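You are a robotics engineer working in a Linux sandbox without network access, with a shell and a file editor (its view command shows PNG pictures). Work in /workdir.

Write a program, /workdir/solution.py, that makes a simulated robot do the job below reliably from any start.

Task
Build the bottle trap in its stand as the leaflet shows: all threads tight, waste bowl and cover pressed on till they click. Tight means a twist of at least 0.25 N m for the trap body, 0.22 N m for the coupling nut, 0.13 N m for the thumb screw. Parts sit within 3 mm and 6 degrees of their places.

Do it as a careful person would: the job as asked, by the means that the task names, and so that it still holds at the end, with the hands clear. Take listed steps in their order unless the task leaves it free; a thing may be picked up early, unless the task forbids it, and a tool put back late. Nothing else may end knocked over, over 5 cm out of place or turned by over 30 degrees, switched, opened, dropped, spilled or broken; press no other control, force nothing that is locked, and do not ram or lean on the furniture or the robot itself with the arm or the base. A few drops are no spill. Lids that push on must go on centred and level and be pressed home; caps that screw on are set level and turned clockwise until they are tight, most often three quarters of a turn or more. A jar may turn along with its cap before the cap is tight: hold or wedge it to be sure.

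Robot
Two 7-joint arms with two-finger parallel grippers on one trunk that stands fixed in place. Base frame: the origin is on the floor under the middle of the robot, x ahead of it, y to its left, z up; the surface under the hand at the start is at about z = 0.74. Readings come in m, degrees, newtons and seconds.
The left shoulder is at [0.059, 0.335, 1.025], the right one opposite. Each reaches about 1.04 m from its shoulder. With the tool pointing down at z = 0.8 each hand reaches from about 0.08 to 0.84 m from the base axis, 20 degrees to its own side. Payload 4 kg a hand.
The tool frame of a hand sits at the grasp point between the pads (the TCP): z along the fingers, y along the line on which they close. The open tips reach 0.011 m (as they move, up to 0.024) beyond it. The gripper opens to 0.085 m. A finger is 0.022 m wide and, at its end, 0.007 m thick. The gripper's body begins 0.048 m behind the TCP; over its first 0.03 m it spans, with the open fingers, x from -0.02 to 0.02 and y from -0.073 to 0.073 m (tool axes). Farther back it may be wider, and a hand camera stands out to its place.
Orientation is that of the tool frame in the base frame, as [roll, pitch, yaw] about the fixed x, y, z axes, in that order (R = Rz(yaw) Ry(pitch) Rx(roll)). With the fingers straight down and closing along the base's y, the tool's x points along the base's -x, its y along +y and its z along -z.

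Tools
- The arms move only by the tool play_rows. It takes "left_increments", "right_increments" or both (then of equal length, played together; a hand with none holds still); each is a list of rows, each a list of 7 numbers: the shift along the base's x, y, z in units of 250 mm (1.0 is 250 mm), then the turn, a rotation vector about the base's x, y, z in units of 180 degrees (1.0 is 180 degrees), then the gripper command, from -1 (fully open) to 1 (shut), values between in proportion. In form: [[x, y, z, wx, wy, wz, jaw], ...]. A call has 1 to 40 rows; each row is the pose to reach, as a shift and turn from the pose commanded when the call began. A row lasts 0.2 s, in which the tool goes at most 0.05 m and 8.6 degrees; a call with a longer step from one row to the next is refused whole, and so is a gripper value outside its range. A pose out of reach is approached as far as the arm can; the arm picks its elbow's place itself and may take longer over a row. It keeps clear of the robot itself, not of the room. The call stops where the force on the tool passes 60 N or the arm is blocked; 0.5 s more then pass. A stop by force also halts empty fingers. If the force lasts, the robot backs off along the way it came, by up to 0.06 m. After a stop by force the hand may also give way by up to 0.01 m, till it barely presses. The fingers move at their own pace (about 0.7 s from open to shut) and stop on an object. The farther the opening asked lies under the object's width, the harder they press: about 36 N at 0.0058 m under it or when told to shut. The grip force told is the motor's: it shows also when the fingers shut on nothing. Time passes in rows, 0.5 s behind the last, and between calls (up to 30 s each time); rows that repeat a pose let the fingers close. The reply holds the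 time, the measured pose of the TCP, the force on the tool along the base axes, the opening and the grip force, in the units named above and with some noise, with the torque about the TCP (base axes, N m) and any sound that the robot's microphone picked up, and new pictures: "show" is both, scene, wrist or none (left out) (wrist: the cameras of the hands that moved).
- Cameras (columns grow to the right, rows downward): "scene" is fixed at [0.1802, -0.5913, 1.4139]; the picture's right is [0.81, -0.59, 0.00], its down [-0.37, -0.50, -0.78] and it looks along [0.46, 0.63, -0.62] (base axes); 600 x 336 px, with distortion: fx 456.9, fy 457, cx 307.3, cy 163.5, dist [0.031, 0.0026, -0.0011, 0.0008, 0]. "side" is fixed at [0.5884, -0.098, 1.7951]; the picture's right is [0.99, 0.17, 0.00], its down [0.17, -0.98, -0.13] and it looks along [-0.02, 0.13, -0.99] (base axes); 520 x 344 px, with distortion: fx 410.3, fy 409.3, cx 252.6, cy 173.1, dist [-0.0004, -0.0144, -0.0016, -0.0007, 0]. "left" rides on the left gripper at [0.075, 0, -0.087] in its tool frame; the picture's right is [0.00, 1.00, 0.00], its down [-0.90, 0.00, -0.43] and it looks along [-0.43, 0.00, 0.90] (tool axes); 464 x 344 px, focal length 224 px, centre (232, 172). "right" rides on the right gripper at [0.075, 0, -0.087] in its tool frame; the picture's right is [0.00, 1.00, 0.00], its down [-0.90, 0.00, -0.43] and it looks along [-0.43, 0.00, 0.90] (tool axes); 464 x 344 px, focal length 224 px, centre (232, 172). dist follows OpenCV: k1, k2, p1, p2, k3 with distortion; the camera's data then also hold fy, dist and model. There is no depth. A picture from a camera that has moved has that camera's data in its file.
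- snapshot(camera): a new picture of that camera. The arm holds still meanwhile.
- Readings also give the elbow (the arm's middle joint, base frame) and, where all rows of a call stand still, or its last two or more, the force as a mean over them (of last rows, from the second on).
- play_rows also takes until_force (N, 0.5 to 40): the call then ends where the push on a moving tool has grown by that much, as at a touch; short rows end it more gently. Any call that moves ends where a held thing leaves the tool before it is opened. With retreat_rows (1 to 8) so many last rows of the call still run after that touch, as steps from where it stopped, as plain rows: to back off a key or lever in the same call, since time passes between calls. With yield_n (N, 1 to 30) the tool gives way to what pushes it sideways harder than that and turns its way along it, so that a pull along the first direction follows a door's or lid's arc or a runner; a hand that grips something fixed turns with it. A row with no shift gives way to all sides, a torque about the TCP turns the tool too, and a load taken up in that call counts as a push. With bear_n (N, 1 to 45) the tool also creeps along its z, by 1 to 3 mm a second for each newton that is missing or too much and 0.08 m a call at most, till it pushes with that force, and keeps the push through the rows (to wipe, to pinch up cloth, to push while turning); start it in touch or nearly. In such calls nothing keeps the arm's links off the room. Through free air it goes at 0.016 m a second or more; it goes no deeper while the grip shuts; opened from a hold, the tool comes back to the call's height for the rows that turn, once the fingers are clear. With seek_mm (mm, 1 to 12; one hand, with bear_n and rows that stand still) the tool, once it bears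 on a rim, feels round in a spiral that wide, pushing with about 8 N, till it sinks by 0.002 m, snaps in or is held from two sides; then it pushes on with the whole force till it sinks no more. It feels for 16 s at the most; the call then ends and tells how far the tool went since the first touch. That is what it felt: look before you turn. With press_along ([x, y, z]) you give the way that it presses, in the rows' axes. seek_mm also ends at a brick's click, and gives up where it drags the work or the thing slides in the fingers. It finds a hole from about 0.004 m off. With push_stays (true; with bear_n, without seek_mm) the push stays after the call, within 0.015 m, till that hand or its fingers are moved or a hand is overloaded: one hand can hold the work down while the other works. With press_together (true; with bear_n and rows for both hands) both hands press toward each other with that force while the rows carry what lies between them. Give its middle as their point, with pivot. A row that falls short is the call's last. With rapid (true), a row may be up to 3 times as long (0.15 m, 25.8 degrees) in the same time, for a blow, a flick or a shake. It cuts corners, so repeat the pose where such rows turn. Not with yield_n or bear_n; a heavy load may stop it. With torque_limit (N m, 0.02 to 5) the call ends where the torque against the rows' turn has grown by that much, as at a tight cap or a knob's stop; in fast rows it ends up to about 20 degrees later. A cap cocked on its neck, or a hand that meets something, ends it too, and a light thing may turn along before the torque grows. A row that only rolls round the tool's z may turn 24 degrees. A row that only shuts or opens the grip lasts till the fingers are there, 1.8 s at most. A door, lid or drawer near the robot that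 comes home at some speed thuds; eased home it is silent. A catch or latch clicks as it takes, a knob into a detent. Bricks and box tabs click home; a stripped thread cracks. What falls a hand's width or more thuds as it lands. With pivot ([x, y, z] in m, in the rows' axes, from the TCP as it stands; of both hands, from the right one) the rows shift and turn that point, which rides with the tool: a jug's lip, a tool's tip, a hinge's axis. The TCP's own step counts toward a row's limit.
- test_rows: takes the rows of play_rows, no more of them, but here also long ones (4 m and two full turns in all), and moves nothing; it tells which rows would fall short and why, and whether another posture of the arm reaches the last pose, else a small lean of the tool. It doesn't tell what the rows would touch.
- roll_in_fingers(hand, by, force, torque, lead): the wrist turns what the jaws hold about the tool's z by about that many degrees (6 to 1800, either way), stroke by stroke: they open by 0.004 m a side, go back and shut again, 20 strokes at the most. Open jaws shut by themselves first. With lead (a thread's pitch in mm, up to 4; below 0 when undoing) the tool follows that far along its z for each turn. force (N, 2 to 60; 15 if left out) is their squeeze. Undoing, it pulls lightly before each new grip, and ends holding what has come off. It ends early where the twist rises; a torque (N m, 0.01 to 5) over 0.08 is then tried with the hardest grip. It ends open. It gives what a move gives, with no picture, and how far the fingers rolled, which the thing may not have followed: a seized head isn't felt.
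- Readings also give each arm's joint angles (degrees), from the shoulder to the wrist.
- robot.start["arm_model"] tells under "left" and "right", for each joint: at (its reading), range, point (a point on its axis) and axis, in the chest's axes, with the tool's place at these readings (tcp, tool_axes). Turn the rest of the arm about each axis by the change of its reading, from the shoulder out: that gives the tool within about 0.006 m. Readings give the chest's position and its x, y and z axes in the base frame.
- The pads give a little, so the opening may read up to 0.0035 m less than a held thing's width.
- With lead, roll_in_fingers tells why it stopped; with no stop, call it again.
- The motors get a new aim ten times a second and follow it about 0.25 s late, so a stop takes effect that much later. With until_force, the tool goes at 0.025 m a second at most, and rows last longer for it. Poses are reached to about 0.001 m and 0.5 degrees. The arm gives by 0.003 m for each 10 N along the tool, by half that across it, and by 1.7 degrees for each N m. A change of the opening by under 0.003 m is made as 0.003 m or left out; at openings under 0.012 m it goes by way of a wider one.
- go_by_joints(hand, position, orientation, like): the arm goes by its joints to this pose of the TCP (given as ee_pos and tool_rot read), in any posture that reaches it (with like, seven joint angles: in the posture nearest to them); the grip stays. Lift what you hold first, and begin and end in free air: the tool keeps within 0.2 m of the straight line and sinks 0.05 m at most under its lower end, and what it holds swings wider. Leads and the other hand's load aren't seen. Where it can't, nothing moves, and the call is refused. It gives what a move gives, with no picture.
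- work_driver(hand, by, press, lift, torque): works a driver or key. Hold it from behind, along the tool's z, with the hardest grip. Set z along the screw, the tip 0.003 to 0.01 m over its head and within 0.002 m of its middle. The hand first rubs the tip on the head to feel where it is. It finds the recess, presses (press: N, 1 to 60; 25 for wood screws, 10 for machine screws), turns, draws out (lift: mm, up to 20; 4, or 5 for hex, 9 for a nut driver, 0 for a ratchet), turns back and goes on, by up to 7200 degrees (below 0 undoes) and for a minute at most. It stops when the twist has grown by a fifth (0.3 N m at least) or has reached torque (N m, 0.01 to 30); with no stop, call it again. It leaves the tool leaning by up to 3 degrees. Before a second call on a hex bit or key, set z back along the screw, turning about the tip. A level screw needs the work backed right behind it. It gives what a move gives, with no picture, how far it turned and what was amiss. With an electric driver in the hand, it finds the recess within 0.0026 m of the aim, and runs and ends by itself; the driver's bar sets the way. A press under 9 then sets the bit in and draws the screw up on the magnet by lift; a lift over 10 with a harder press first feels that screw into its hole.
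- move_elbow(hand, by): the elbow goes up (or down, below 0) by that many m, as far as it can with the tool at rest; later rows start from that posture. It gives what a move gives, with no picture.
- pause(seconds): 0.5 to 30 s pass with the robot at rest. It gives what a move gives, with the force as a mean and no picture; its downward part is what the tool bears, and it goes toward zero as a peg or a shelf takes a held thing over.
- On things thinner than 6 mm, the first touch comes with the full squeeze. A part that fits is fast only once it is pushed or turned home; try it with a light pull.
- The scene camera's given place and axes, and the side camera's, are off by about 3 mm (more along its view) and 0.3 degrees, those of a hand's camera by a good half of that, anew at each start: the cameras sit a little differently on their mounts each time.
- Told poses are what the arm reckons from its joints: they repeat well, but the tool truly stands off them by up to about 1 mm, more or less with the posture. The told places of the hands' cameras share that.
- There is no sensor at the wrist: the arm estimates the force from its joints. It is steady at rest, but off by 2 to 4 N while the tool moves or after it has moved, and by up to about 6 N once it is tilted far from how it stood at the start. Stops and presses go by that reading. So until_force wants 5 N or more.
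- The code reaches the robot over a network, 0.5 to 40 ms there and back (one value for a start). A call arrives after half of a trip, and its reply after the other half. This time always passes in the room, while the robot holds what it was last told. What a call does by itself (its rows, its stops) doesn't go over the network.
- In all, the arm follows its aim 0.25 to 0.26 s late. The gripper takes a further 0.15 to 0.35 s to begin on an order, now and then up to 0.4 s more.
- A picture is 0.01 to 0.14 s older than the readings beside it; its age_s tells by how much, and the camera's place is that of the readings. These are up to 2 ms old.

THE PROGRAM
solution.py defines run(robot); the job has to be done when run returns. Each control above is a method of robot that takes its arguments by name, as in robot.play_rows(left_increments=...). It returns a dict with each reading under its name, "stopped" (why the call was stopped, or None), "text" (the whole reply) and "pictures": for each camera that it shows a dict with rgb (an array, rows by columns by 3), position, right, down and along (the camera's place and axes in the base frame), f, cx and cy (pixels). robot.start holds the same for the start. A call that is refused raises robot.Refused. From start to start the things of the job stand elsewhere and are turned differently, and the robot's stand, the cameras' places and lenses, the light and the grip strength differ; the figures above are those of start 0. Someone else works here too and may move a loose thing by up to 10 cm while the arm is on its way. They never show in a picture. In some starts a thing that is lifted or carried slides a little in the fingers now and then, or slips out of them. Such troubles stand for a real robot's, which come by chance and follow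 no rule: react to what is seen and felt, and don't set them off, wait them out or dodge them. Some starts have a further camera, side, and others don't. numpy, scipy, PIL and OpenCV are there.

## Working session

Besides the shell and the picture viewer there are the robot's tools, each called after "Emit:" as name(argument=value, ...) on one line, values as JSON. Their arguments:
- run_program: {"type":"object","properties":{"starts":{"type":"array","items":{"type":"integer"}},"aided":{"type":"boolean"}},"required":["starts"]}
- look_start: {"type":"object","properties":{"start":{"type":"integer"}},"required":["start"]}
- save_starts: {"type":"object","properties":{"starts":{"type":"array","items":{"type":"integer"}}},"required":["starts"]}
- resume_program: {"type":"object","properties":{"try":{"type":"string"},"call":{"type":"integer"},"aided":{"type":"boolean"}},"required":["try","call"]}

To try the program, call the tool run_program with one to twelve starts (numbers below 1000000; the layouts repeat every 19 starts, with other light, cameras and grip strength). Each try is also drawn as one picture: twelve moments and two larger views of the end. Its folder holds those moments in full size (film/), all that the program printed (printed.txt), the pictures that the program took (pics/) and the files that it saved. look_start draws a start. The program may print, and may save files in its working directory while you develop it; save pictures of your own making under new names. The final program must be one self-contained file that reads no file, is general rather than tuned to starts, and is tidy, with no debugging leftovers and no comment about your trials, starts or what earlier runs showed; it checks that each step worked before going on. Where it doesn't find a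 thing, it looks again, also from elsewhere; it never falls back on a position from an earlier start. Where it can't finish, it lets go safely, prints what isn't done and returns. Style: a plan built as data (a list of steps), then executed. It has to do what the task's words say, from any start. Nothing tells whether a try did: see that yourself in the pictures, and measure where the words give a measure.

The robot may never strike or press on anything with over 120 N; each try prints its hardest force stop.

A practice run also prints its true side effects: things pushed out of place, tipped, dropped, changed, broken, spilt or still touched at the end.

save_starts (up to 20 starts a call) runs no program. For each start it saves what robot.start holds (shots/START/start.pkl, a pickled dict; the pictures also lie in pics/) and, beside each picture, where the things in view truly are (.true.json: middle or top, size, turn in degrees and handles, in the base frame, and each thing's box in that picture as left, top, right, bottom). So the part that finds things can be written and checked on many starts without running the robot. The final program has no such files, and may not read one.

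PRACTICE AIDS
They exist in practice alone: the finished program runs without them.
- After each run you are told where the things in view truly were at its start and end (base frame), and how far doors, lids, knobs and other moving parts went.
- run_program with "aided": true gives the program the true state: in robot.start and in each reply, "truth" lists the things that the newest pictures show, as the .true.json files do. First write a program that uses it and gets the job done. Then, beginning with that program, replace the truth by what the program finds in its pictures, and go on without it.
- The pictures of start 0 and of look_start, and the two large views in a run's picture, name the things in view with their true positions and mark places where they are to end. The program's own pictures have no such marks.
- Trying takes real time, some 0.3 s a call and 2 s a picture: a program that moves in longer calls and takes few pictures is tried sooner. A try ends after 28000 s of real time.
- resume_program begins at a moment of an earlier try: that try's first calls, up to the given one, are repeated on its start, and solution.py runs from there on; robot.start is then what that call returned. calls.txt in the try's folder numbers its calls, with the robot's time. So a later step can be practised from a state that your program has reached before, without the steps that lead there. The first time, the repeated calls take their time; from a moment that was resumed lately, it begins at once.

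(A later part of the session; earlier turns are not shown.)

```bash
cd /workdir && cat src/b_parts.py && cat u2.py u12.py
```

```text
# ---------------------------------------------------------------- the kit (lengths in mm)

def tube(inner, outer, height, foot=0.0):
    return [(inner, foot), (outer, foot), (outer, foot + height), (inner, foot + height)]


def turned(*outline):
    return Shape(Solid(outline))


def rails(x, y):
    return [Box((x - 34, y + side * 12 - 3.3, 0), (x + 34, y + side * 12 + 3.3, 7)) for side in (-1, 1)]


@dataclass(frozen=True, eq=False)
class Item:
    """A piece of the kit. Its frame has the origin under its foot and z along its axis."""

    name: str
    colour: str
    shape: Shape
    width: float = 0.0       # across the place where it is gripped
    grip: float = 0.0        # of the finger tips above its foot
    foot_grip: float = 0.0   # the same, when it stands on its head and is taken by its foot
    seat: float = 0.0        # of its foot above the board, once it is home
    proud: float = 0.0       # how far above the seat it rests before it is screwed or pressed home
    period: float = 0.0      # degrees after which it looks the same again; 0 if it is round
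    soft: bool = False       # a rubber ring, which is fitted by its wall

    @property
    def height(self):
        return self.shape.cloud[:, 2].max()

    @property
    def is_ring(self):
        return self.height < 10 * MM

    def span(self, height, reach):
        """Its greatest width within some reach of a height, in mm."""
        points = self.shape.solids[0].surface(2 * MM)
        return round(2 * np.hypot(*points[np.abs(points[:, 2] - height) <= reach, :2].T).max(initial=0) / MM, 1)

    @cached_property
    def rests(self):
        """The ways it can lie on a level surface: upright, on a side, upside down; a ring also on its rails."""
        if self.is_ring:
            return [shift(z=RAIL_HEIGHT), np.eye(4)]
        side = self.shape.settled(EY)
        sides = [side] if abs(side[2, 2]) < 0.99 else []
        if self.period == 360:
            sides += [side @ frame(turn(EZ, -roll)) for roll in (102, 204)]
        return [np.eye(4), *sides, self.shape.settled(EZ)]


TABLE_HEIGHT, BOARD_THICKNESS, RAIL_HEIGHT = 0.74, 16 * MM, 7 * MM
BOARD_HALF_SIZE = np.array([145, 360]) * MM
SCREW_PEG = shift(5 * MM, -220 * MM)
FIXTURES = Shape(*rails(95, 130), *rails(-85, 220), *rails(-85, 305), *rails(5, -130), *rails(95, -130),
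                 Solid(tube(0, 12, 22), pose=shift(5 * MM, 220 * MM)), Solid(tube(3.4, 9, 15), pose=SCREW_PEG))
BOARD = Item("parts board", "board", Shape(Box((-145, -360, -16), (145, 360, 0)), *FIXTURES.solids), period=360)
STAND = Item("stand", "wood", Shape(Box((-70, -80, 0), (70, 80, 20)),
                                    Solid(tube(25.8, 36, 14, 20), 6, frame(turn(EZ, 90)))), period=180)

CUP = Item("trap cup", "white", Shape(
    Solid([(0, 15.4), (29.6, 15.4), (29.6, 40.6), (26.1, 40.6), (26.1, 58), (23.3, 58), (23.3, 19), (0, 19)]),
    Solid(tube(0, 25.2, 15.4), 6, frame(turn(EZ, 90)))), width=52, grip=44, foot_grip=28, seat=20, period=60)
SIEVE = Item("hair sieve", "teal", turned((0, 0), (22.5, 0), (22.5, 49), (19.4, 49), (19.4, 2), (0, 2)),
             width=44.8, grip=40.5, foot_grip=15, seat=39)
SEAL = Item("cup seal", "black", Shape(Hoop(26.6, 30, 5)), grip=1.5, seat=60.4, soft=True)
BODY = Item("trap body", "white", Shape(
    Solid([(27, 0), (29.7, 0), (29.7, 62.5), (27.4, 64.5), (20.9, 64.5), (20.9, 76), (16.6, 76), (16.6, 60), (27, 60)]),
    Solid(tube(13, 16, 42.5, 27), pose=frame(turn(EY, 90), (0, 0, 43 * MM)))),
    width=42, grip=66, foot_grip=20, seat=65, proud=6, period=360)
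PIPE = Item("dip pipe", "grey", turned((13.3, 0), (15.8, 0), (15.8, 71.6), (19.3, 71.6), (19.3, 74.6), (15.8, 74.6),
                                       (15.8, 127), (13.3, 127)), width=32, grip=98, foot_grip=25, seat=69.4)
WASHER = Item("pipe washer", "red", Shape(Hoop(16.5, 20.5, 7)), grip=2.7, seat=144, soft=True)
SLIP_RING = Item("slip ring", "blue", Shape(Hoop(16.6, 20.5, 5)), width=40.8, grip=0.5, seat=151)
NUT = Item("coupling nut", "white", turned((22.2, 0), (25.3, 0), (25.3, 29), (17.2, 29), (17.2, 26.2), (22.2, 26.2)),
           width=50.8, grip=13, foot_grip=15, seat=131, proud=6)
BOWL = Item("waste bowl", "white", turned(
    (16.3, 0), (20, 0), (20, 19.2), (25.7, 19.2), (25.7, 36.7), (29.9, 36.7), (29.9, 40.5), (24.2, 40.5), (24.2, 48),
    (22.1, 48), (22.1, 22), (6.5, 22), (6.5, 29.5), (3.3, 29.5), (3.3, 18), (16.3, 18)),
    width=48.4, grip=41.5, foot_grip=15, seat=178, proud=1.2)
GASKET = Item("waste gasket", "orange", Shape(Hoop(24.9, 30, 5)), grip=1.7, seat=218.4, soft=True)
FIBRE_WASHER = Item("fibre washer", "yellow", Shape(Hoop(24.7, 30, 4)), width=59.6, grip=0.5, seat=223.2)
STRAINER = Item("waste strainer", "steel", turned(
    (3.7, 0), (21.3, 0), (21.3, 16.1), (29.7, 16.1), (29.7, 18.5), (19.1, 18.5), (19.1, 2.2), (3.7, 2.2)),
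    width=59.2, grip=12, foot_grip=11, seat=211.2)
SCREW = Item("thumb screw", "brass", turned((0, 0), (2.7, 0), (2.7, 13.2), (8.8, 13.2), (8.8, 43), (0, 43)),
             width=17.6, grip=30, foot_grip=22, seat=202, proud=6)
COVER = Item("waste cover", "steel", turned(
    (9.3, 0), (13.8, 0), (13.8, 11.2), (29, 11.2), (29, 15.7), (25.9, 18.8), (0, 18.8), (0, 11.2), (9.3, 11.2)),
    width=57.6, grip=9, foot_grip=9, seat=233.6, proud=1.6)
PARTS = (CUP, SIEVE, SEAL, BODY, PIPE, WASHER, SLIP_RING, NUT, BOWL, GASKET, FIBRE_WASHER, STRAINER, SCREW, COVER)
from lib import *
import sys
def scene_at(run,call):
    V=loadrun(run);S=pickle.load(open(f'/workdir/runs/{run}/states.pkl','rb'));D=[d for k,d in S.items() if k<=call][-1]
    v=[v for v in V if v['call']<=call][-1];nm=lambda d:{BYNAME[i]:x for i,x in d.items()}
    sc=Scene(v['board'],v['stand']);sc.poses,sc.scores,sc.built,sc.backdrop=nm(v['poses']),nm(D['scores']),[BYNAME[n] for n in D['built']],np.float64(D['backdrop'])
    return V,sc
def pstr(P): return '%s yaw %.0f tilt %.0f'%((P[:3,3]*1000).round(),heading(P[:3,0]),angle_between(P[:3,2],EZ))
if __name__=='__main__':
    run,a,b,name=sys.argv[1],int(sys.argv[2]),int(sys.argv[3]),sys.argv[4];it=[p for p in PARTS if name in p.name][0]
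    V,sc=scene_at(run,b);views=[mkview(v) for v in V if a<=v['call']<=b];sc.fallen.add(it)
    _so=shared_out
    def shared_out(items,finds):
        for f in sorted(finds,key=lambda f:-f[0])[:5]: print('   %.2f'%f[0],pstr(f[1]))
        return _so(items,finds)
    import lib;lib.shared_out=shared_out
    t0=time.time();print(len(views),'views; base score %.2f'%sc.scores[it],len(sc.search([it],views)),'%.0fs'%(time.time()-t0))
    t=[v for v in V if v['call']<=b][-1]['truth'][it.name];print(it in sc.poses and pstr(sc.poses[it]),'TRUE',t['centre'],t['tilt'],t['yaw'])
from mc import *
from u2 import scene_at,pstr
run,a,b_,name=sys.argv[1],int(sys.argv[2]),int(sys.argv[3]),sys.argv[4];it=[p for p in PARTS if name in p.name][0]
S=pickle.load(open(f'/workdir/runs/{run}/states.pkl','rb'));D=[d for k,d in S.items() if k<=b_][-1]
V,sc=scene_at(run,b_);sc.fallen.add(it);print(sc.search([it],[mkview(v) for v in V if a<=v['call']<=b_]))
b=Builder(FakeRobot(D['start']));b.scene=sc;st=PLAN[D['step']];print(pstr(sc.poses[it]))
w=b.way_in(st,sc.poses[it])
if w: T=sc.poses[it]@w.grasp.tool;print(w.hand.side,w.cost,'tips',apply(T,EZ*tip_reach(w.grasp.width))*1000,'z',T[:3,2],'y',T[:3,1])
print(simulate(b,st))
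```

```bash
cd /workdir && cat src/g_job.py
```

```text
# ---------------------------------------------------------------- handling

FITTING_PITCHES = (0, 3, -3, 6, -6, 9, -9, 13, -13, 18, -18, 25, -25)
RAISING_PITCHES = (40, -40, 50, -50, 60, -60, 70, -70)
CARRYING_PITCHES = (90, -90, 75, -75, 105, -105, 60, -60, 120, -120, 45, -45)
CAMERA_DIP = -0.5        # the camera's side of the hand may not point down more than this beside the tower
SPINS = np.arange(0, 360, 15)
SLIDES = np.array(list(itertools.product(range(-6, 7), (-1.5, 0, 1.5), range(-4, 15))))  # mm along and across the pads, and down
SLIDE_DOUBTS = 0.004 * (np.sum(SLIDES[:, :2] ** 2, 1) + np.abs(SLIDES[:, 2]) + np.minimum(SLIDES[:, 2], 0) ** 2)
NUDGES = [np.eye(4)] + [shift(*size * MM * turn(EZ, side)[:, 0]) for size, step in ((1, 90), (2, 45))
                        for side in range(0, 360, step)]
SHOVE = 45 * MM
KEY_NUDGES = [frame(turn(EZ, spin)) for spin in (3, -3, 7, -7)]


class TowerMoved(Trouble):
    """The stand is not where it was last seen."""


class Lost(Trouble):
    """A search of the whole table has not turned a part up."""


@dataclass(frozen=True)
class Way:
    """How a part can be taken to a goal, and how awkward that is."""

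    cost: float
    hand: Arm
    grasp: Grasp
    goal: np.ndarray


class Handler:
    """Both arms and what they know: looking, travelling, picking up and putting down."""

    def __init__(self, robot):
        self.hands = [Arm(robot, side) for side in ("left", "right")]
        self.scene, self.last_seen, self.used_grips = None, {}, []

    # -- getting about

    def above(self, hand, pose, relief, ceiling):
        """The pose, moved up or down so that the hand and its load just pass over everything."""
        for _ in range(2):
            points = apply(pose, hand.cloud())
            pose = hand.leaned(shift(z=max(ceiling - points[:, 2].min(), relief.lack(points))) @ pose)
        return pose

    def travel(self, hand, goal, down=True):
        """Goes up, across to above the goal and, unless told not to, straight to it."""
        relief, ceiling = self.scene.relief(), self.scene.top() + 20 * MM
        start, end = (self.above(hand, pose, relief, ceiling) for pose in (hand.aim, goal))
        start = start if start[2, 3] > hand.aim[2, 3] else hand.aim
        end = end if end[2, 3] > goal[2, 3] or not down else hand.leaned(goal)
        path = [max(pose, self.above(hand, pose, relief, ceiling), key=lambda option: option[2, 3])
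                for pose in hand.swing(start, end)]
        path = [hand.aim, start, *path] + [hand.leaned(goal)] * down
        hand.follow([pose for a, b in zip(path, path[1:]) if max(gap(a, b)) > 1e-4 for pose in hand.line(a, b, 0.048)])

    def park(self, hand):
        spot = np.array([0.43, 0.54 * hand.outward, 1.09])
        if np.linalg.norm(hand.aim[:3, 3] - spot) > 0.02:
            self.travel(hand, hand.rolled(frame(DOWN, spot), np.clip(hand.posture(hand.aim)[2], -100, 100)))
        hand.unwind()

    def other(self, hand):
        return self.hands[hand is self.hands[0]]

    # -- looking

    def look_round(self, hand, point):
        """Takes pictures to four sides from high above a point."""
        self.park(self.other(hand))
        pose = frame(DOWN, (point[0], point[1], max(self.scene.board[2, 3] + 0.21, self.scene.top() + 0.04)))
        views = []
        for roll in np.array([135, 45, -45, -135]) * np.copysign(1, hand.posture(hand.aim)[2]):
            self.travel(hand, hand.rolled(pose, roll))
            views.append(hand.look())
        return views

    def find_board(self):
        """Finds the board and the stand from high up; returns each hand's pictures."""
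        views = {hand: [] for hand in self.hands}
        level = TABLE_HEIGHT + BOARD_THICKNESS
        for x, y, yaw in ((0.54, 0.2, 0), (0.46, 0.28, 25), (0.6, 0.2, 180)):
            for hand in self.hands:
                goal = frame(tool_rotation(yaw * hand.outward), (x, y * hand.outward, level + 0.36))
                hand.follow(hand.swing(hand.aim, hand.leaned(goal)))
                views[hand].append(hand.look())
            seen = sum(views.values(), [])
            board_score, board = find_slab(BOARD, seen, ground_grid((0.6, 0, level), (0.4, 0.6), 5 * MM))
            stand_score, stand = find_slab(STAND, seen, ground_grid(board[:3, 3], (0.25, 0.4), 4 * MM))
            if board_score > 0.3 and stand_score > 0.5:
                board[2, 3] = stand[2, 3] = level
                self.scene = Scene(board, stand)
                self.scene.poses[PIPE] = stand
                return views
        raise Trouble("the board and the stand are not to be seen")

    def survey(self):
        """Finds everything, and on the way how each camera sits and how high each hand truly is."""
        views, found = self.find_board(), {}
        for hand in self.hands:
            views[hand] += self.look_round(hand, self.scene.board[:3, 3] + 0.19 * hand.outward * EY)
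            hand.tint = np.median([view.tint for view in views[hand]], 0)
            landmarks = [(FIXTURES, self.scene.board), (STAND.shape, self.scene.stand)]
            hand.mount = hand.mount @ rough_mount(views[hand], landmarks)
            for _ in range(2):
                hand.mount, landmarks = calibrate(views[hand], landmarks, hand.mount)
            found[hand] = [pose for _, pose in landmarks]
        board, stand = (blend(*pair, 0.5) for pair in zip(*found.values()))
        for hand in self.hands:
            offset = (stand - found[hand][1])[:3, 3] * (1, 1, 0)
            hand.correct(offset)
            for view in views[hand]:
                view.move(offset)
        self.scene, seen = Scene(board, stand), sum(views.values(), [])
        missing = self.scene.search(PARTS, seen, margin=0.12, afar=False)
        self.scene.map_backdrop(seen)
        if missing:
            self.search(missing)
        for hand in self.hands[::-1]:
            self.feel_board(hand, views[hand][-1])

    def feel_board(self, hand, view):
        """Touches a bare spot of the board, which tells the height of the finger tips."""
        hand.opening = 0.03
        relief, level = self.scene.relief(), self.scene.board[2, 3] + tip_reach(hand.opening)
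        spots = self.spots(self.scene.board[:3, 3] + 0.15 * hand.outward * EY)
        poses = (frame(tool_rotation(yaw), (*spot[:2], level + MM)) for spot in spots for yaw in (90, -90, 0, 180))
        pose = next((pose for pose in poses
                     if hand.effort(pose) < 3 and relief.room(apply(pose, hand.cloud())) > 10 * MM), None)
        if pose is None:
            raise Trouble("there is no bare spot on the board")
        self.park(self.other(hand))
        self.travel(hand, shift(z=0.02) @ pose)
        if not hand.feel(shift(z=-0.015) @ pose, 6, 1.5 * MM) or abs(hand.pose[2, 3] - level) > 8 * MM:
            raise Trouble("the board is not where it was seen")
        error = hand.pose[2, 3] - level
        hand.correct(-error * EZ)
        hand.mount = inverse(view.told) @ shift(z=error) @ view.told @ hand.mount
        hand.rise(0.03)

    def search(self, items):
        """Looks for parts: round where they were last, then over the whole board and beside it."""
        middle = self.scene.board[:3, 3]
        self.last_seen.update({item: self.scene.poses[item] for item in items if item in self.scene.poses})
        points = [self.last_seen[item][:3, 3] for item in items if item in self.last_seen][:1]
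        points += [middle + (x, y * side, 0) for x, y in ((0, 0.19), (0.06, 0.33)) for side in (1, -1)]
        views = []
        for point in points:
            views += self.look_round(min(self.hands, key=lambda hand: np.linalg.norm(hand.shoulder - point)), point)
            items = self.scene.search(items, views, bar=0.55 if point is points[-1] else 0.7)
            if not items:
                return
        raise Lost("not to be seen: " + ", ".join(item.name for item in items))

    def confirm(self, view, item, neighbours=True):
        """Checks that the part, and those round it, are still where they were, as far as a new picture shows them."""
        scene, lost = self.scene, []
        for part, pose in scene.poses.items():
            near = neighbours and part not in scene.built and np.linalg.norm((pose - scene.poses[item])[:3, 3]) < 0.2
            others = scene.others(part)
            if (near or part is item) and view.shown(part, pose, others) > (0.3 if part is item else 0.8):
                score, found = track(part, pose, [view], others, 6 * MM, (6, 6, 0.5, 0.3, 0.3, 0.3 if part is CUP else 3))
                if score < 0.62 * scene.scores[part]:
                    lost.append(part)
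                elif part is item:
                    scene.poses[item] = found
        if lost:
            self.search(lost)
            for part in lost:
                scene.scores[part] *= 0.85 if gap(scene.poses[part], self.last_seen[part])[0] < 4 * MM else 1
            raise Trouble("moved: " + ", ".join(part.name for part in lost))

    # -- choosing a grip

    def spots(self, near):
        """Points all over the board, the nearest first."""
        spots = apply(self.scene.board, ground_grid((0, 0, 0), BOARD_HALF_SIZE - 0.035, 0.0275).reshape(-1, 3))
        return sorted(spots, key=lambda spot: np.linalg.norm(spot - near))

    def ring_grasps(self, ring, pose, anyhow):
        """Ways to hold the ring at this pose: for fitting it, or just anyhow."""
        slopes = [(spin, angle_between(pose[:3, :3] @ turn(EZ, spin)[:, 1], EZ) - 90) for spin in SPINS]
        if anyhow:
            return [replace(wall_pinch(ring, ring.height / 2 - depth * MM, spin, pitch, side, slope + lean),
                            cost=0.05 * abs(pitch) + 0.05 * abs(lean) + 0.03 * abs(slope) - 0.7 * depth)
                    for spin, slope in slopes for side in (1, -1) for depth in (1.5, 4)
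                    for pitch, lean in itertools.product((0, 20, -20, 40, -40), (0, 20, -20))]
        slopes = [(spin, abs(slope)) for spin, slope in slopes if abs(slope) < 22]
        if ring.soft:
            grip = max(ring.grip - 0.6 * sum(part is ring for part, _, _ in self.used_grips), 0.7) * MM
            return [replace(wall_pinch(ring, grip, spin, pitch, side), cost=0.4 * abs(pitch) + 0.1 * slope)
                    for pitch in FITTING_PITCHES[:9] for spin, slope in slopes for side in (1, -1)]
        to_rails = heading(pose[:3, 1]) - heading(self.scene.board[:3, 0])
        return [replace(clasp(ring.width * MM, ring.grip * MM, spin, pitch),
                        cost=0.15 * abs(pitch) + 0.1 * slope + 6 * (abs(wrap(to_rails + spin, 180)) > 38))
                for pitch in FITTING_PITCHES for spin, slope in slopes]

    def grasps(self, item, pose, anyhow=False):
        """Ways to hold the part at this pose with the fingers closing on the level: for fitting it, or just anyhow."""
        if item.is_ring:
            return self.ring_grasps(item, pose, anyhow)
        width, grip = item.width * MM, item.grip * MM
        down = heading(-pose[2, :3]) if pose[2, 2] < 0.999 else 0
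        spins = [spin for spin in down + SPINS if abs(pose[2, :3] @ turn(EZ, spin)[:, 1]) < 0.1]
        pitches = FITTING_PITCHES + (35, -35, 45, -45) * anyhow
        if pose[2, 2] < -0.9:
            width, flipped = item.span(0, item.foot_grip * MM) * MM, frame(turn(EY, 180))
            return [Grasp(flipped @ clasp(width, -item.foot_grip * MM, -spin, pitch).tool, width, 0.3 * abs(pitch))
                    for pitch in (pitches if anyhow else pitches[:7]) for spin in spins]
        grasps = [replace(clasp(width, grip, spin, pitch), cost=0.15 * abs(pitch))
                  for pitch in pitches for spin in spins if is_upright(pose)]
        if pose[2, 2] > 0.97 or not (anyhow or item in (BODY, SCREW)):
            return grasps

        def depth_below(height):
            point = apply(pose, EZ * height)
            return point[2] - (self.scene.top(item) if self.scene.on_tower(pose) else self.scene.floor(point)) - 2 * MM

        holds = [(width, grip - item.proud * MM, 0), (width, grip, 0.5)]
        if anyhow:
            holds += [(item.span(middle, 12 * MM) * MM, middle - PAD_HALF_WIDTH, 20 * abs(middle - item.height / 2))
                      for middle in np.arange(0, item.height + 2 * MM, 4 * MM)
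                      if item.span(middle, 12 * MM) < item.span(middle, 5 * MM) + 1]
        for width, height, cost in holds:
            grasps += [replace(clasp(width, height, down + 180 * (pitch < 0), pitch, depth_below(height + PAD_HALF_WIDTH)),
                               cost=cost + 0.03 * abs(abs(pitch) - (90 if anyhow else 45)))
                       for pitch in (CARRYING_PITCHES if anyhow else RAISING_PITCHES)]
        if anyhow and abs(pose[2, 2]) < 0.4 and item.height + JAW_ROOM < FULL_OPENING:
            ways = itertools.product((0, 8, -8, 20, -20, 40, -40), (3, -0.5), (0, 3.5, -3.5, 7, -7), (1, -1))
            grasps += [replace(end_pinch(item.height, down + lean, past_axis * MM, aside * MM, side),
                               cost=3 + 0.03 * abs(lean) - 0.3 * past_axis + 0.1 * abs(aside))
                       for lean, past_axis, aside, side in ways]
        return grasps

    def choose(self, item, pose, goals, lift=0.0, anyhow=False):
        """The handiest way to take the part from the pose to one of the goals and the lift above it, or None."""
        scene = self.scene
        at_part, at_goal = (scene.relief(item, *scene.built * (scene.on_tower(place) and is_upright(place)))
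                            for place in (pose, goals[0]))

        def crowding(relief, place, grasp):
            room = relief.room(apply(place @ grasp.tool, hand_cloud(grasp.opening)))
            return 0.25 * (relief.MARGINS[0] - room) / MM if room else np.inf

        def repeats(hand, grasp):
            return sum(part is item and user is hand and gap(used.tool, grasp.tool)[1] < 20
                       for part, user, used in self.used_grips)

        def snags(grasp):
            fingers = apply(grasp.tool, hand_cloud(grasp.width + JAW_ROOM / 2))
            fingers = fingers[np.linalg.norm(fingers - item.shape.middle, axis=1) < item.shape.reach + 0.02]
            return any(item.shape.contains(fingers + height * place[2, :3]).any()
                       for height in np.arange(0, item.height, 6 * MM) for place in (pose, goals[0]))

        grasps = [grasp for grasp in self.grasps(item, pose, anyhow) if grasp.tool[2, 0] > CAMERA_DIP or not scene.on_tower(goals[0])]
        tools, ends = np.reshape([grasp.tool for grasp in grasps], (-1, 4, 4)), np.array([goals, shift(z=lift) @ goals])
        options = [(grasp.cost + effort + repeats(hand, grasp), hand, grasp)
                   for hand in self.hands for grasp, effort in zip(grasps, hand.effort(pose @ tools))]
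        best, least = None, np.inf
        for cost, hand, grasp in sorted(options, key=lambda option: option[0]):
            if cost >= least:
                break
            efforts = hand.effort(ends @ grasp.tool).max(0)
            efforts += scene.on_tower(goals[0]) * np.maximum((ends[0] @ grasp.tool)[:, 0, 0], 0)
            cost += crowding(at_part, pose, grasp) if cost + efforts.min() < least else 0
            if cost + efforts.min() >= least or snags(grasp):
                continue
            for index in np.argsort(efforts)[:40]:
                total = cost + efforts[index]
                total += crowding(at_goal, goals[index], grasp) if total < least else 0
                if total < least:
                    best, least = Way(total, hand, grasp, goals[index]), total
        return best

    # -- picking up and putting down

    def pick(self, item, way):
        """Goes to the part, looks again, grips it and lifts it."""
        scene, hand, grasp = self.scene, way.hand, way.grasp
        self.used_grips.append((item, hand, grasp))
        self.park(self.other(hand))
        hand.opening = grasp.opening
        self.travel(hand, scene.poses[item] @ grasp.tool, down=False)
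        self.confirm(hand.look(), item)
        tool = scene.poses[item] @ grasp.tool
        hover = apply(scene.poses[item], item.shape.cloud)[:, 2].max() + 20 * MM - apply(tool, hand.cloud())[:, 2].min()
        hand.move(hand.leaned(shift(z=hover) @ tool))
        self.confirm(hand.look(), item, neighbours=False)
        tool = scene.poses[item] @ grasp.tool
        hand.settle(hand.leaned(shift(z=hover - 15 * MM) @ tool))
        if hand.feel(tool, step=4 * MM) and hand.pose[2, 3] > tool[2, 3] + MM:
            self.withdraw(hand)
            if not scene.on_tower(scene.poses[item]):
                self.search([item])
            raise Trouble(f"the fingers met something beside the {item.name}")
        hand.settle(tool)
        self.last_seen[item] = scene.poses.pop(item)
        hand.grip(item, grasp.width)
        in_hand, middle = inverse(hand.pose) @ self.last_seen[item], EZ * apply(grasp.tool, EZ * tip_reach(grasp.width))[2]
        in_hand[1, 3] += apply(inverse(grasp.tool), middle)[1] - apply(in_hand, middle)[1]
        hand.held, hand.in_hand = item, in_hand
        hand.rise(0.03, 0.01)

    def check_held(self, hand, view):
        """Measures how the part sits in the fingers."""
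        item = hand.held
        if not hand.holds():
            raise Trouble(f"the {item.name} has left the fingers")
        pose, axes = view.tool @ hand.in_hand, view.tool[:3, :3]
        tips = apply(view.tool, EZ * tip_reach(hand.width))
        slides = SLIDES @ [unit(np.cross(axes[:, 1], EZ)), axes[:, 1], -EZ] * MM
        unseen = np.abs(unit(slides) @ unit(tips - view.eye)) > 0.9
        slack = (1, 1, 0.7, 3 if item.soft else 0.3, 0.4, 0.5)
        firm = fit(item.shape, pose, [view], slack, radius=3, axes=axes, centre=tips)
        finds = [(max(agreement(item, firm, [view])[0], CONVINCING) + 0.03, firm)]
        for tilt in (0,) if item is SCREW else (0, 4, -4, 8, -8) if item.soft else (0, 4, -4, 9, -9, 16, -16):
            tilted = turned_about(pose, tips, turn(axes[:, 0 if item.soft else 1], tilt))
            best = np.argmax(agreement(item, tilted, [view], (), slides) - SLIDE_DOUBTS - unseen)
            slid = fit(item.shape, shift(*slides[best]) @ tilted, [view], slack, radius=3, axes=axes, centre=tips)
            finds.append((agreement(item, slid, [view])[0] - SLIDE_DOUBTS[best] - (0.003 if item.soft else 0.008) * abs(tilt), slid))
        pose = max(finds, key=lambda find: find[0])[1]
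        hand.in_hand = inverse(view.tool) @ (keyed(pose, [view]) if item is CUP else pose)

    def withdraw(self, hand):
        """Opens the fingers a little and lifts them clear."""
        if hand.force[2] > 4:
            hand.play([shift(z=0.3 * MM) @ hand.pose])
        if hand.opening < hand.width - MM or hand.width < MM:
            hand.set_opening(hand.width + JAW_ROOM)
        lack = self.scene.relief().lack(apply(hand.aim, hand.cloud()))
        if lack > 0:
            hand.rise(lack + 10 * MM, 0.02)

    def let_go(self, hand, pose=None):
        """Opens the fingers and lifts them over the part, which stays at the pose."""
        self.scene.poses[hand.held] = self.last_seen[hand.held] = hand.load if pose is None else pose
        hand.held = None
        self.withdraw(hand)

    def put_down(self, hand, goal):
        """Sets the held part down at the goal."""
        self.travel(hand, goal @ inverse(hand.in_hand), down=False)
        self.check_held(hand, hand.look())
        tool = goal @ inverse(hand.in_hand)
        hand.move(hand.leaned(shift(z=12 * MM) @ tool))
        hand.feel(shift(z=-4 * MM) @ tool, 6, 1.5 * MM)
        self.let_go(hand, goal)

    def put_away(self, hand):
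        """Finds a place for the held part and sets it down there, the way up that it came."""
        item, relief, cloud = hand.held, self.scene.relief(), hand_cloud(hand.held_width + JAW_ROOM)

        def cost(place):
            tool = place @ inverse(hand.in_hand)
            return hand.effort(tool) - relief.room(apply(tool, cloud)) / MM

        near = self.scene.board[:3, 3] + 0.2 * hand.outward * EY
        self.put_down(hand, min(itertools.islice(self.free_places(item, self.last_seen[item], near), 150), key=cost))

    def free_places(self, item, pose, near):
        """Poses on the board at which the part has room when it is this way up, the nearest to a point first."""
        relief, rest = self.scene.relief(item), frame(pose[:3, :3])
        rest = shift(*-apply(rest, item.shape.middle)[:2], -apply(rest, item.shape.cloud)[:, 2].min()) @ rest
        for spot in self.spots(near):
            for spin in SPINS[::2]:
                place = frame(turn(EZ, spin), spot) @ rest
                points = apply(place, item.shape.samples)
                if relief.room(points + 2 * MM * EZ) > 10 * MM and self.scene.floor(points).min() > spot[2] - MM:
                    yield place

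    def relocate(self, item, drawback, upright=False):
        """Carries a part to a free place with a small drawback, or stands it up there; returns whether it could."""
        pose = self.scene.poses[item]
        if not self.choose(item, pose, [pose], anyhow=True):
            return False
        places = self.free_places(item, np.eye(4) if upright else pose, pose[:3, 3])
        places = ((drawback(place), place) for place in places)
        places = sorted(itertools.islice((pair for pair in places if pair[0] < np.inf), 80), key=lambda pair: pair[0])
        for first in range(0, len(places), 10):
            way = self.choose(item, pose, [place for _, place in places[first:first + 10]], anyhow=True)
            if way:
                self.pick(item, way)
                self.put_down(way.hand, way.goal)
                self.search([item])
                return True
        return False

    def shove(self, item):
        """Pushes a part toward free room with the shut fingers; returns whether there was a way to."""
        scene, fist, options = self.scene, hand_cloud(0.0), []
        if scene.on_tower(scene.poses[item]):
            return False
        points = apply(scene.poses[item], item.shape.cloud)
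        with_it, without_it, middle = scene.relief(), scene.relief(item), points.mean(0)
        for along in (turn(EZ, spin)[:, 0] for spin in SPINS):
            goal = middle + SHOVE * along
            off_the_edge = scene.floor(goal + 0.02 * along) < scene.board[2, 3] - MM and along[0] < 0.3
            if off_the_edge or not all(without_it.room(points + share * SHOVE * along + 0.01 * EZ) for share in (0.5, 1)):
                continue
            behind = middle + (np.min((points - middle) @ along) - 18 * MM) * along
            for share, yaw, pitch in itertools.product((0.3, 0.55, 0.8), SPINS[::3], (0, 20, -20, 40, -40)):
                tips = (*behind[:2], points[:, 2].min() + share * np.ptp(points[:, 2]))
                start = frame(tool_rotation(yaw, pitch), tips) @ shift(z=-tip_reach(0.0))
                path = np.array([shift(*length * along) @ start for length in np.linspace(0, SHOVE + 10 * MM, 4)])
                cost = 3 * share + 0.03 * abs(pitch) - 60 * np.linalg.norm((goal - scene.stand[:3, 3])[:2])
                options += [(cost + hand.effort(path).max(), hand, path) for hand in self.hands]
        for cost, hand, path in sorted(options, key=lambda option: option[0]):
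            if cost < np.inf and with_it.room(apply(path[0], fist)) and all(without_it.room(apply(pose, fist)) for pose in path):
                self.park(self.other(hand))
                hand.opening = 0.0
                self.travel(hand, shift(z=np.ptp(points[:, 2]) + 0.02) @ path[0])
                if not hand.feel(path[0], step=4 * MM):
                    hand.feel(path[-1], 12, 4 * MM)
                hand.move(blend(hand.pose, path[0], 0.2))
                hand.rise(item.shape.reach * 2)
                self.search([item])
                return True
        return False

    def turn_over(self, item):
        """Takes a part that stands on its head by its foot and sets it down with the other hand; returns whether it could."""
        way = self.choose(item, self.scene.poses[item], [self.scene.poses[item]])
        if way:
            self.pick(item, way)
            self.pass_on(way.hand, self.other(way.hand), item.width * MM, clasp(item.width * MM, item.grip * MM).tool)
            self.last_seen[item] = np.eye(4)
            self.put_away(self.other(way.hand))
            self.scene.fallen.discard(item)
            self.search([item])
        return bool(way)

    def pass_on(self, giver, taker, width, grasp):
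        """Holds a part out to the other hand, which takes it from the far end with its fingers crosswise."""
        item, height = giver.held, max(1.1, self.scene.top() + 0.13)
        self.travel(giver, frame(tool_rotation(90 * giver.outward, -90), (0.47, 0.02 * giver.outward, height)))
        self.check_held(giver, giver.look())
        tool = min((giver.load @ frame(turn(EZ, heading(giver.in_hand[0, :3]) + side)) @ grasp for side in (90, -90)),
                   key=lambda tool: taker.effort(tool) - tool[0, 0])
        taker.opening = min(width + 2 * JAW_ROOM, FULL_OPENING)
        self.travel(taker, tool @ shift(z=-0.1))
        taker.settle(tool @ shift(z=-0.04))
        taker.feel(tool, step=4 * MM)
        taker.grip(item, width)
        taker.held, taker.in_hand, giver.held = item, inverse(taker.pose) @ giver.load, None
        giver.set_opening(giver.width + 2 * JAW_ROOM)
        giver.move(giver.aim @ shift(z=-0.1))
        self.park(giver)

    def gauge(self, hand, place, ledge):
        """Touches the ledge beside a hole with the held part, which tells how far it sticks out of the fingers."""
        tool = shift(z=ledge - place[2, 3]) @ place @ shift(x=6 * MM) @ inverse(hand.in_hand)
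        hand.settle(hand.leaned(shift(z=15 * MM) @ tool))
        if not hand.feel(shift(z=-14 * MM) @ tool, 6, 1.5 * MM):
            raise Trouble(f"the {hand.held.name} does not reach down as far as it should")
        hand.in_hand = hand.in_hand @ shift(z=ledge - hand.load[2, 3])
        hand.rise(3 * MM)

    def lower(self, hand, place, rim, nudges, press_on):
        """Lowers the held part by feel, with each nudge in turn; returns whether it got to its place."""
        home = place[2, 3] + min(15 * MM, (rim - place[2, 3]) / 2)
        for nudge in nudges:
            tool = place @ nudge @ inverse(hand.in_hand)
            hand.settle(hand.leaned(shift(z=rim + 2.5 * MM - place[2, 3]) @ tool))
            hand.feel(shift(z=-press_on) @ tool, step=2 * MM)
            if hand.load[2, 3] < home:
                return True
            hand.rise(rim + 3 * MM - hand.load[2, 3], 0.01)
        return False

    def line_up(self, hand, goal, rim, find_base):
        """Looks at the held part and at the rim from beside it, then brings the part over the rim."""
        def hover(base):
            return shift(z=rim + 8 * MM - (base @ goal)[2, 3]) @ base @ goal @ inverse(hand.in_hand)

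        over = hover(find_base())
        aside = shift(*(-55 * MM * unit(over[:3, 0] * (1, 1, 0)))) @ over
        lack = max(self.scene.relief(*self.scene.built).lack(apply(aside, hand.cloud())), 10 * MM)
        if gap(hand.aim, over)[0] < 0.02:
            hand.move(hand.leaned(shift(z=lack) @ over))
            hand.move(hand.leaned(shift(z=lack) @ aside))
        else:
            self.travel(hand, shift(z=lack) @ aside)
        view = hand.look()
        self.check_held(hand, view)
        base = find_base([view], [(hand.held.shape, view.tool @ hand.in_hand)])
        hand.move(hand.leaned(shift(z=lack) @ hover(base)))
        hand.move(hand.leaned(hover(base)))
        return base @ goal
```

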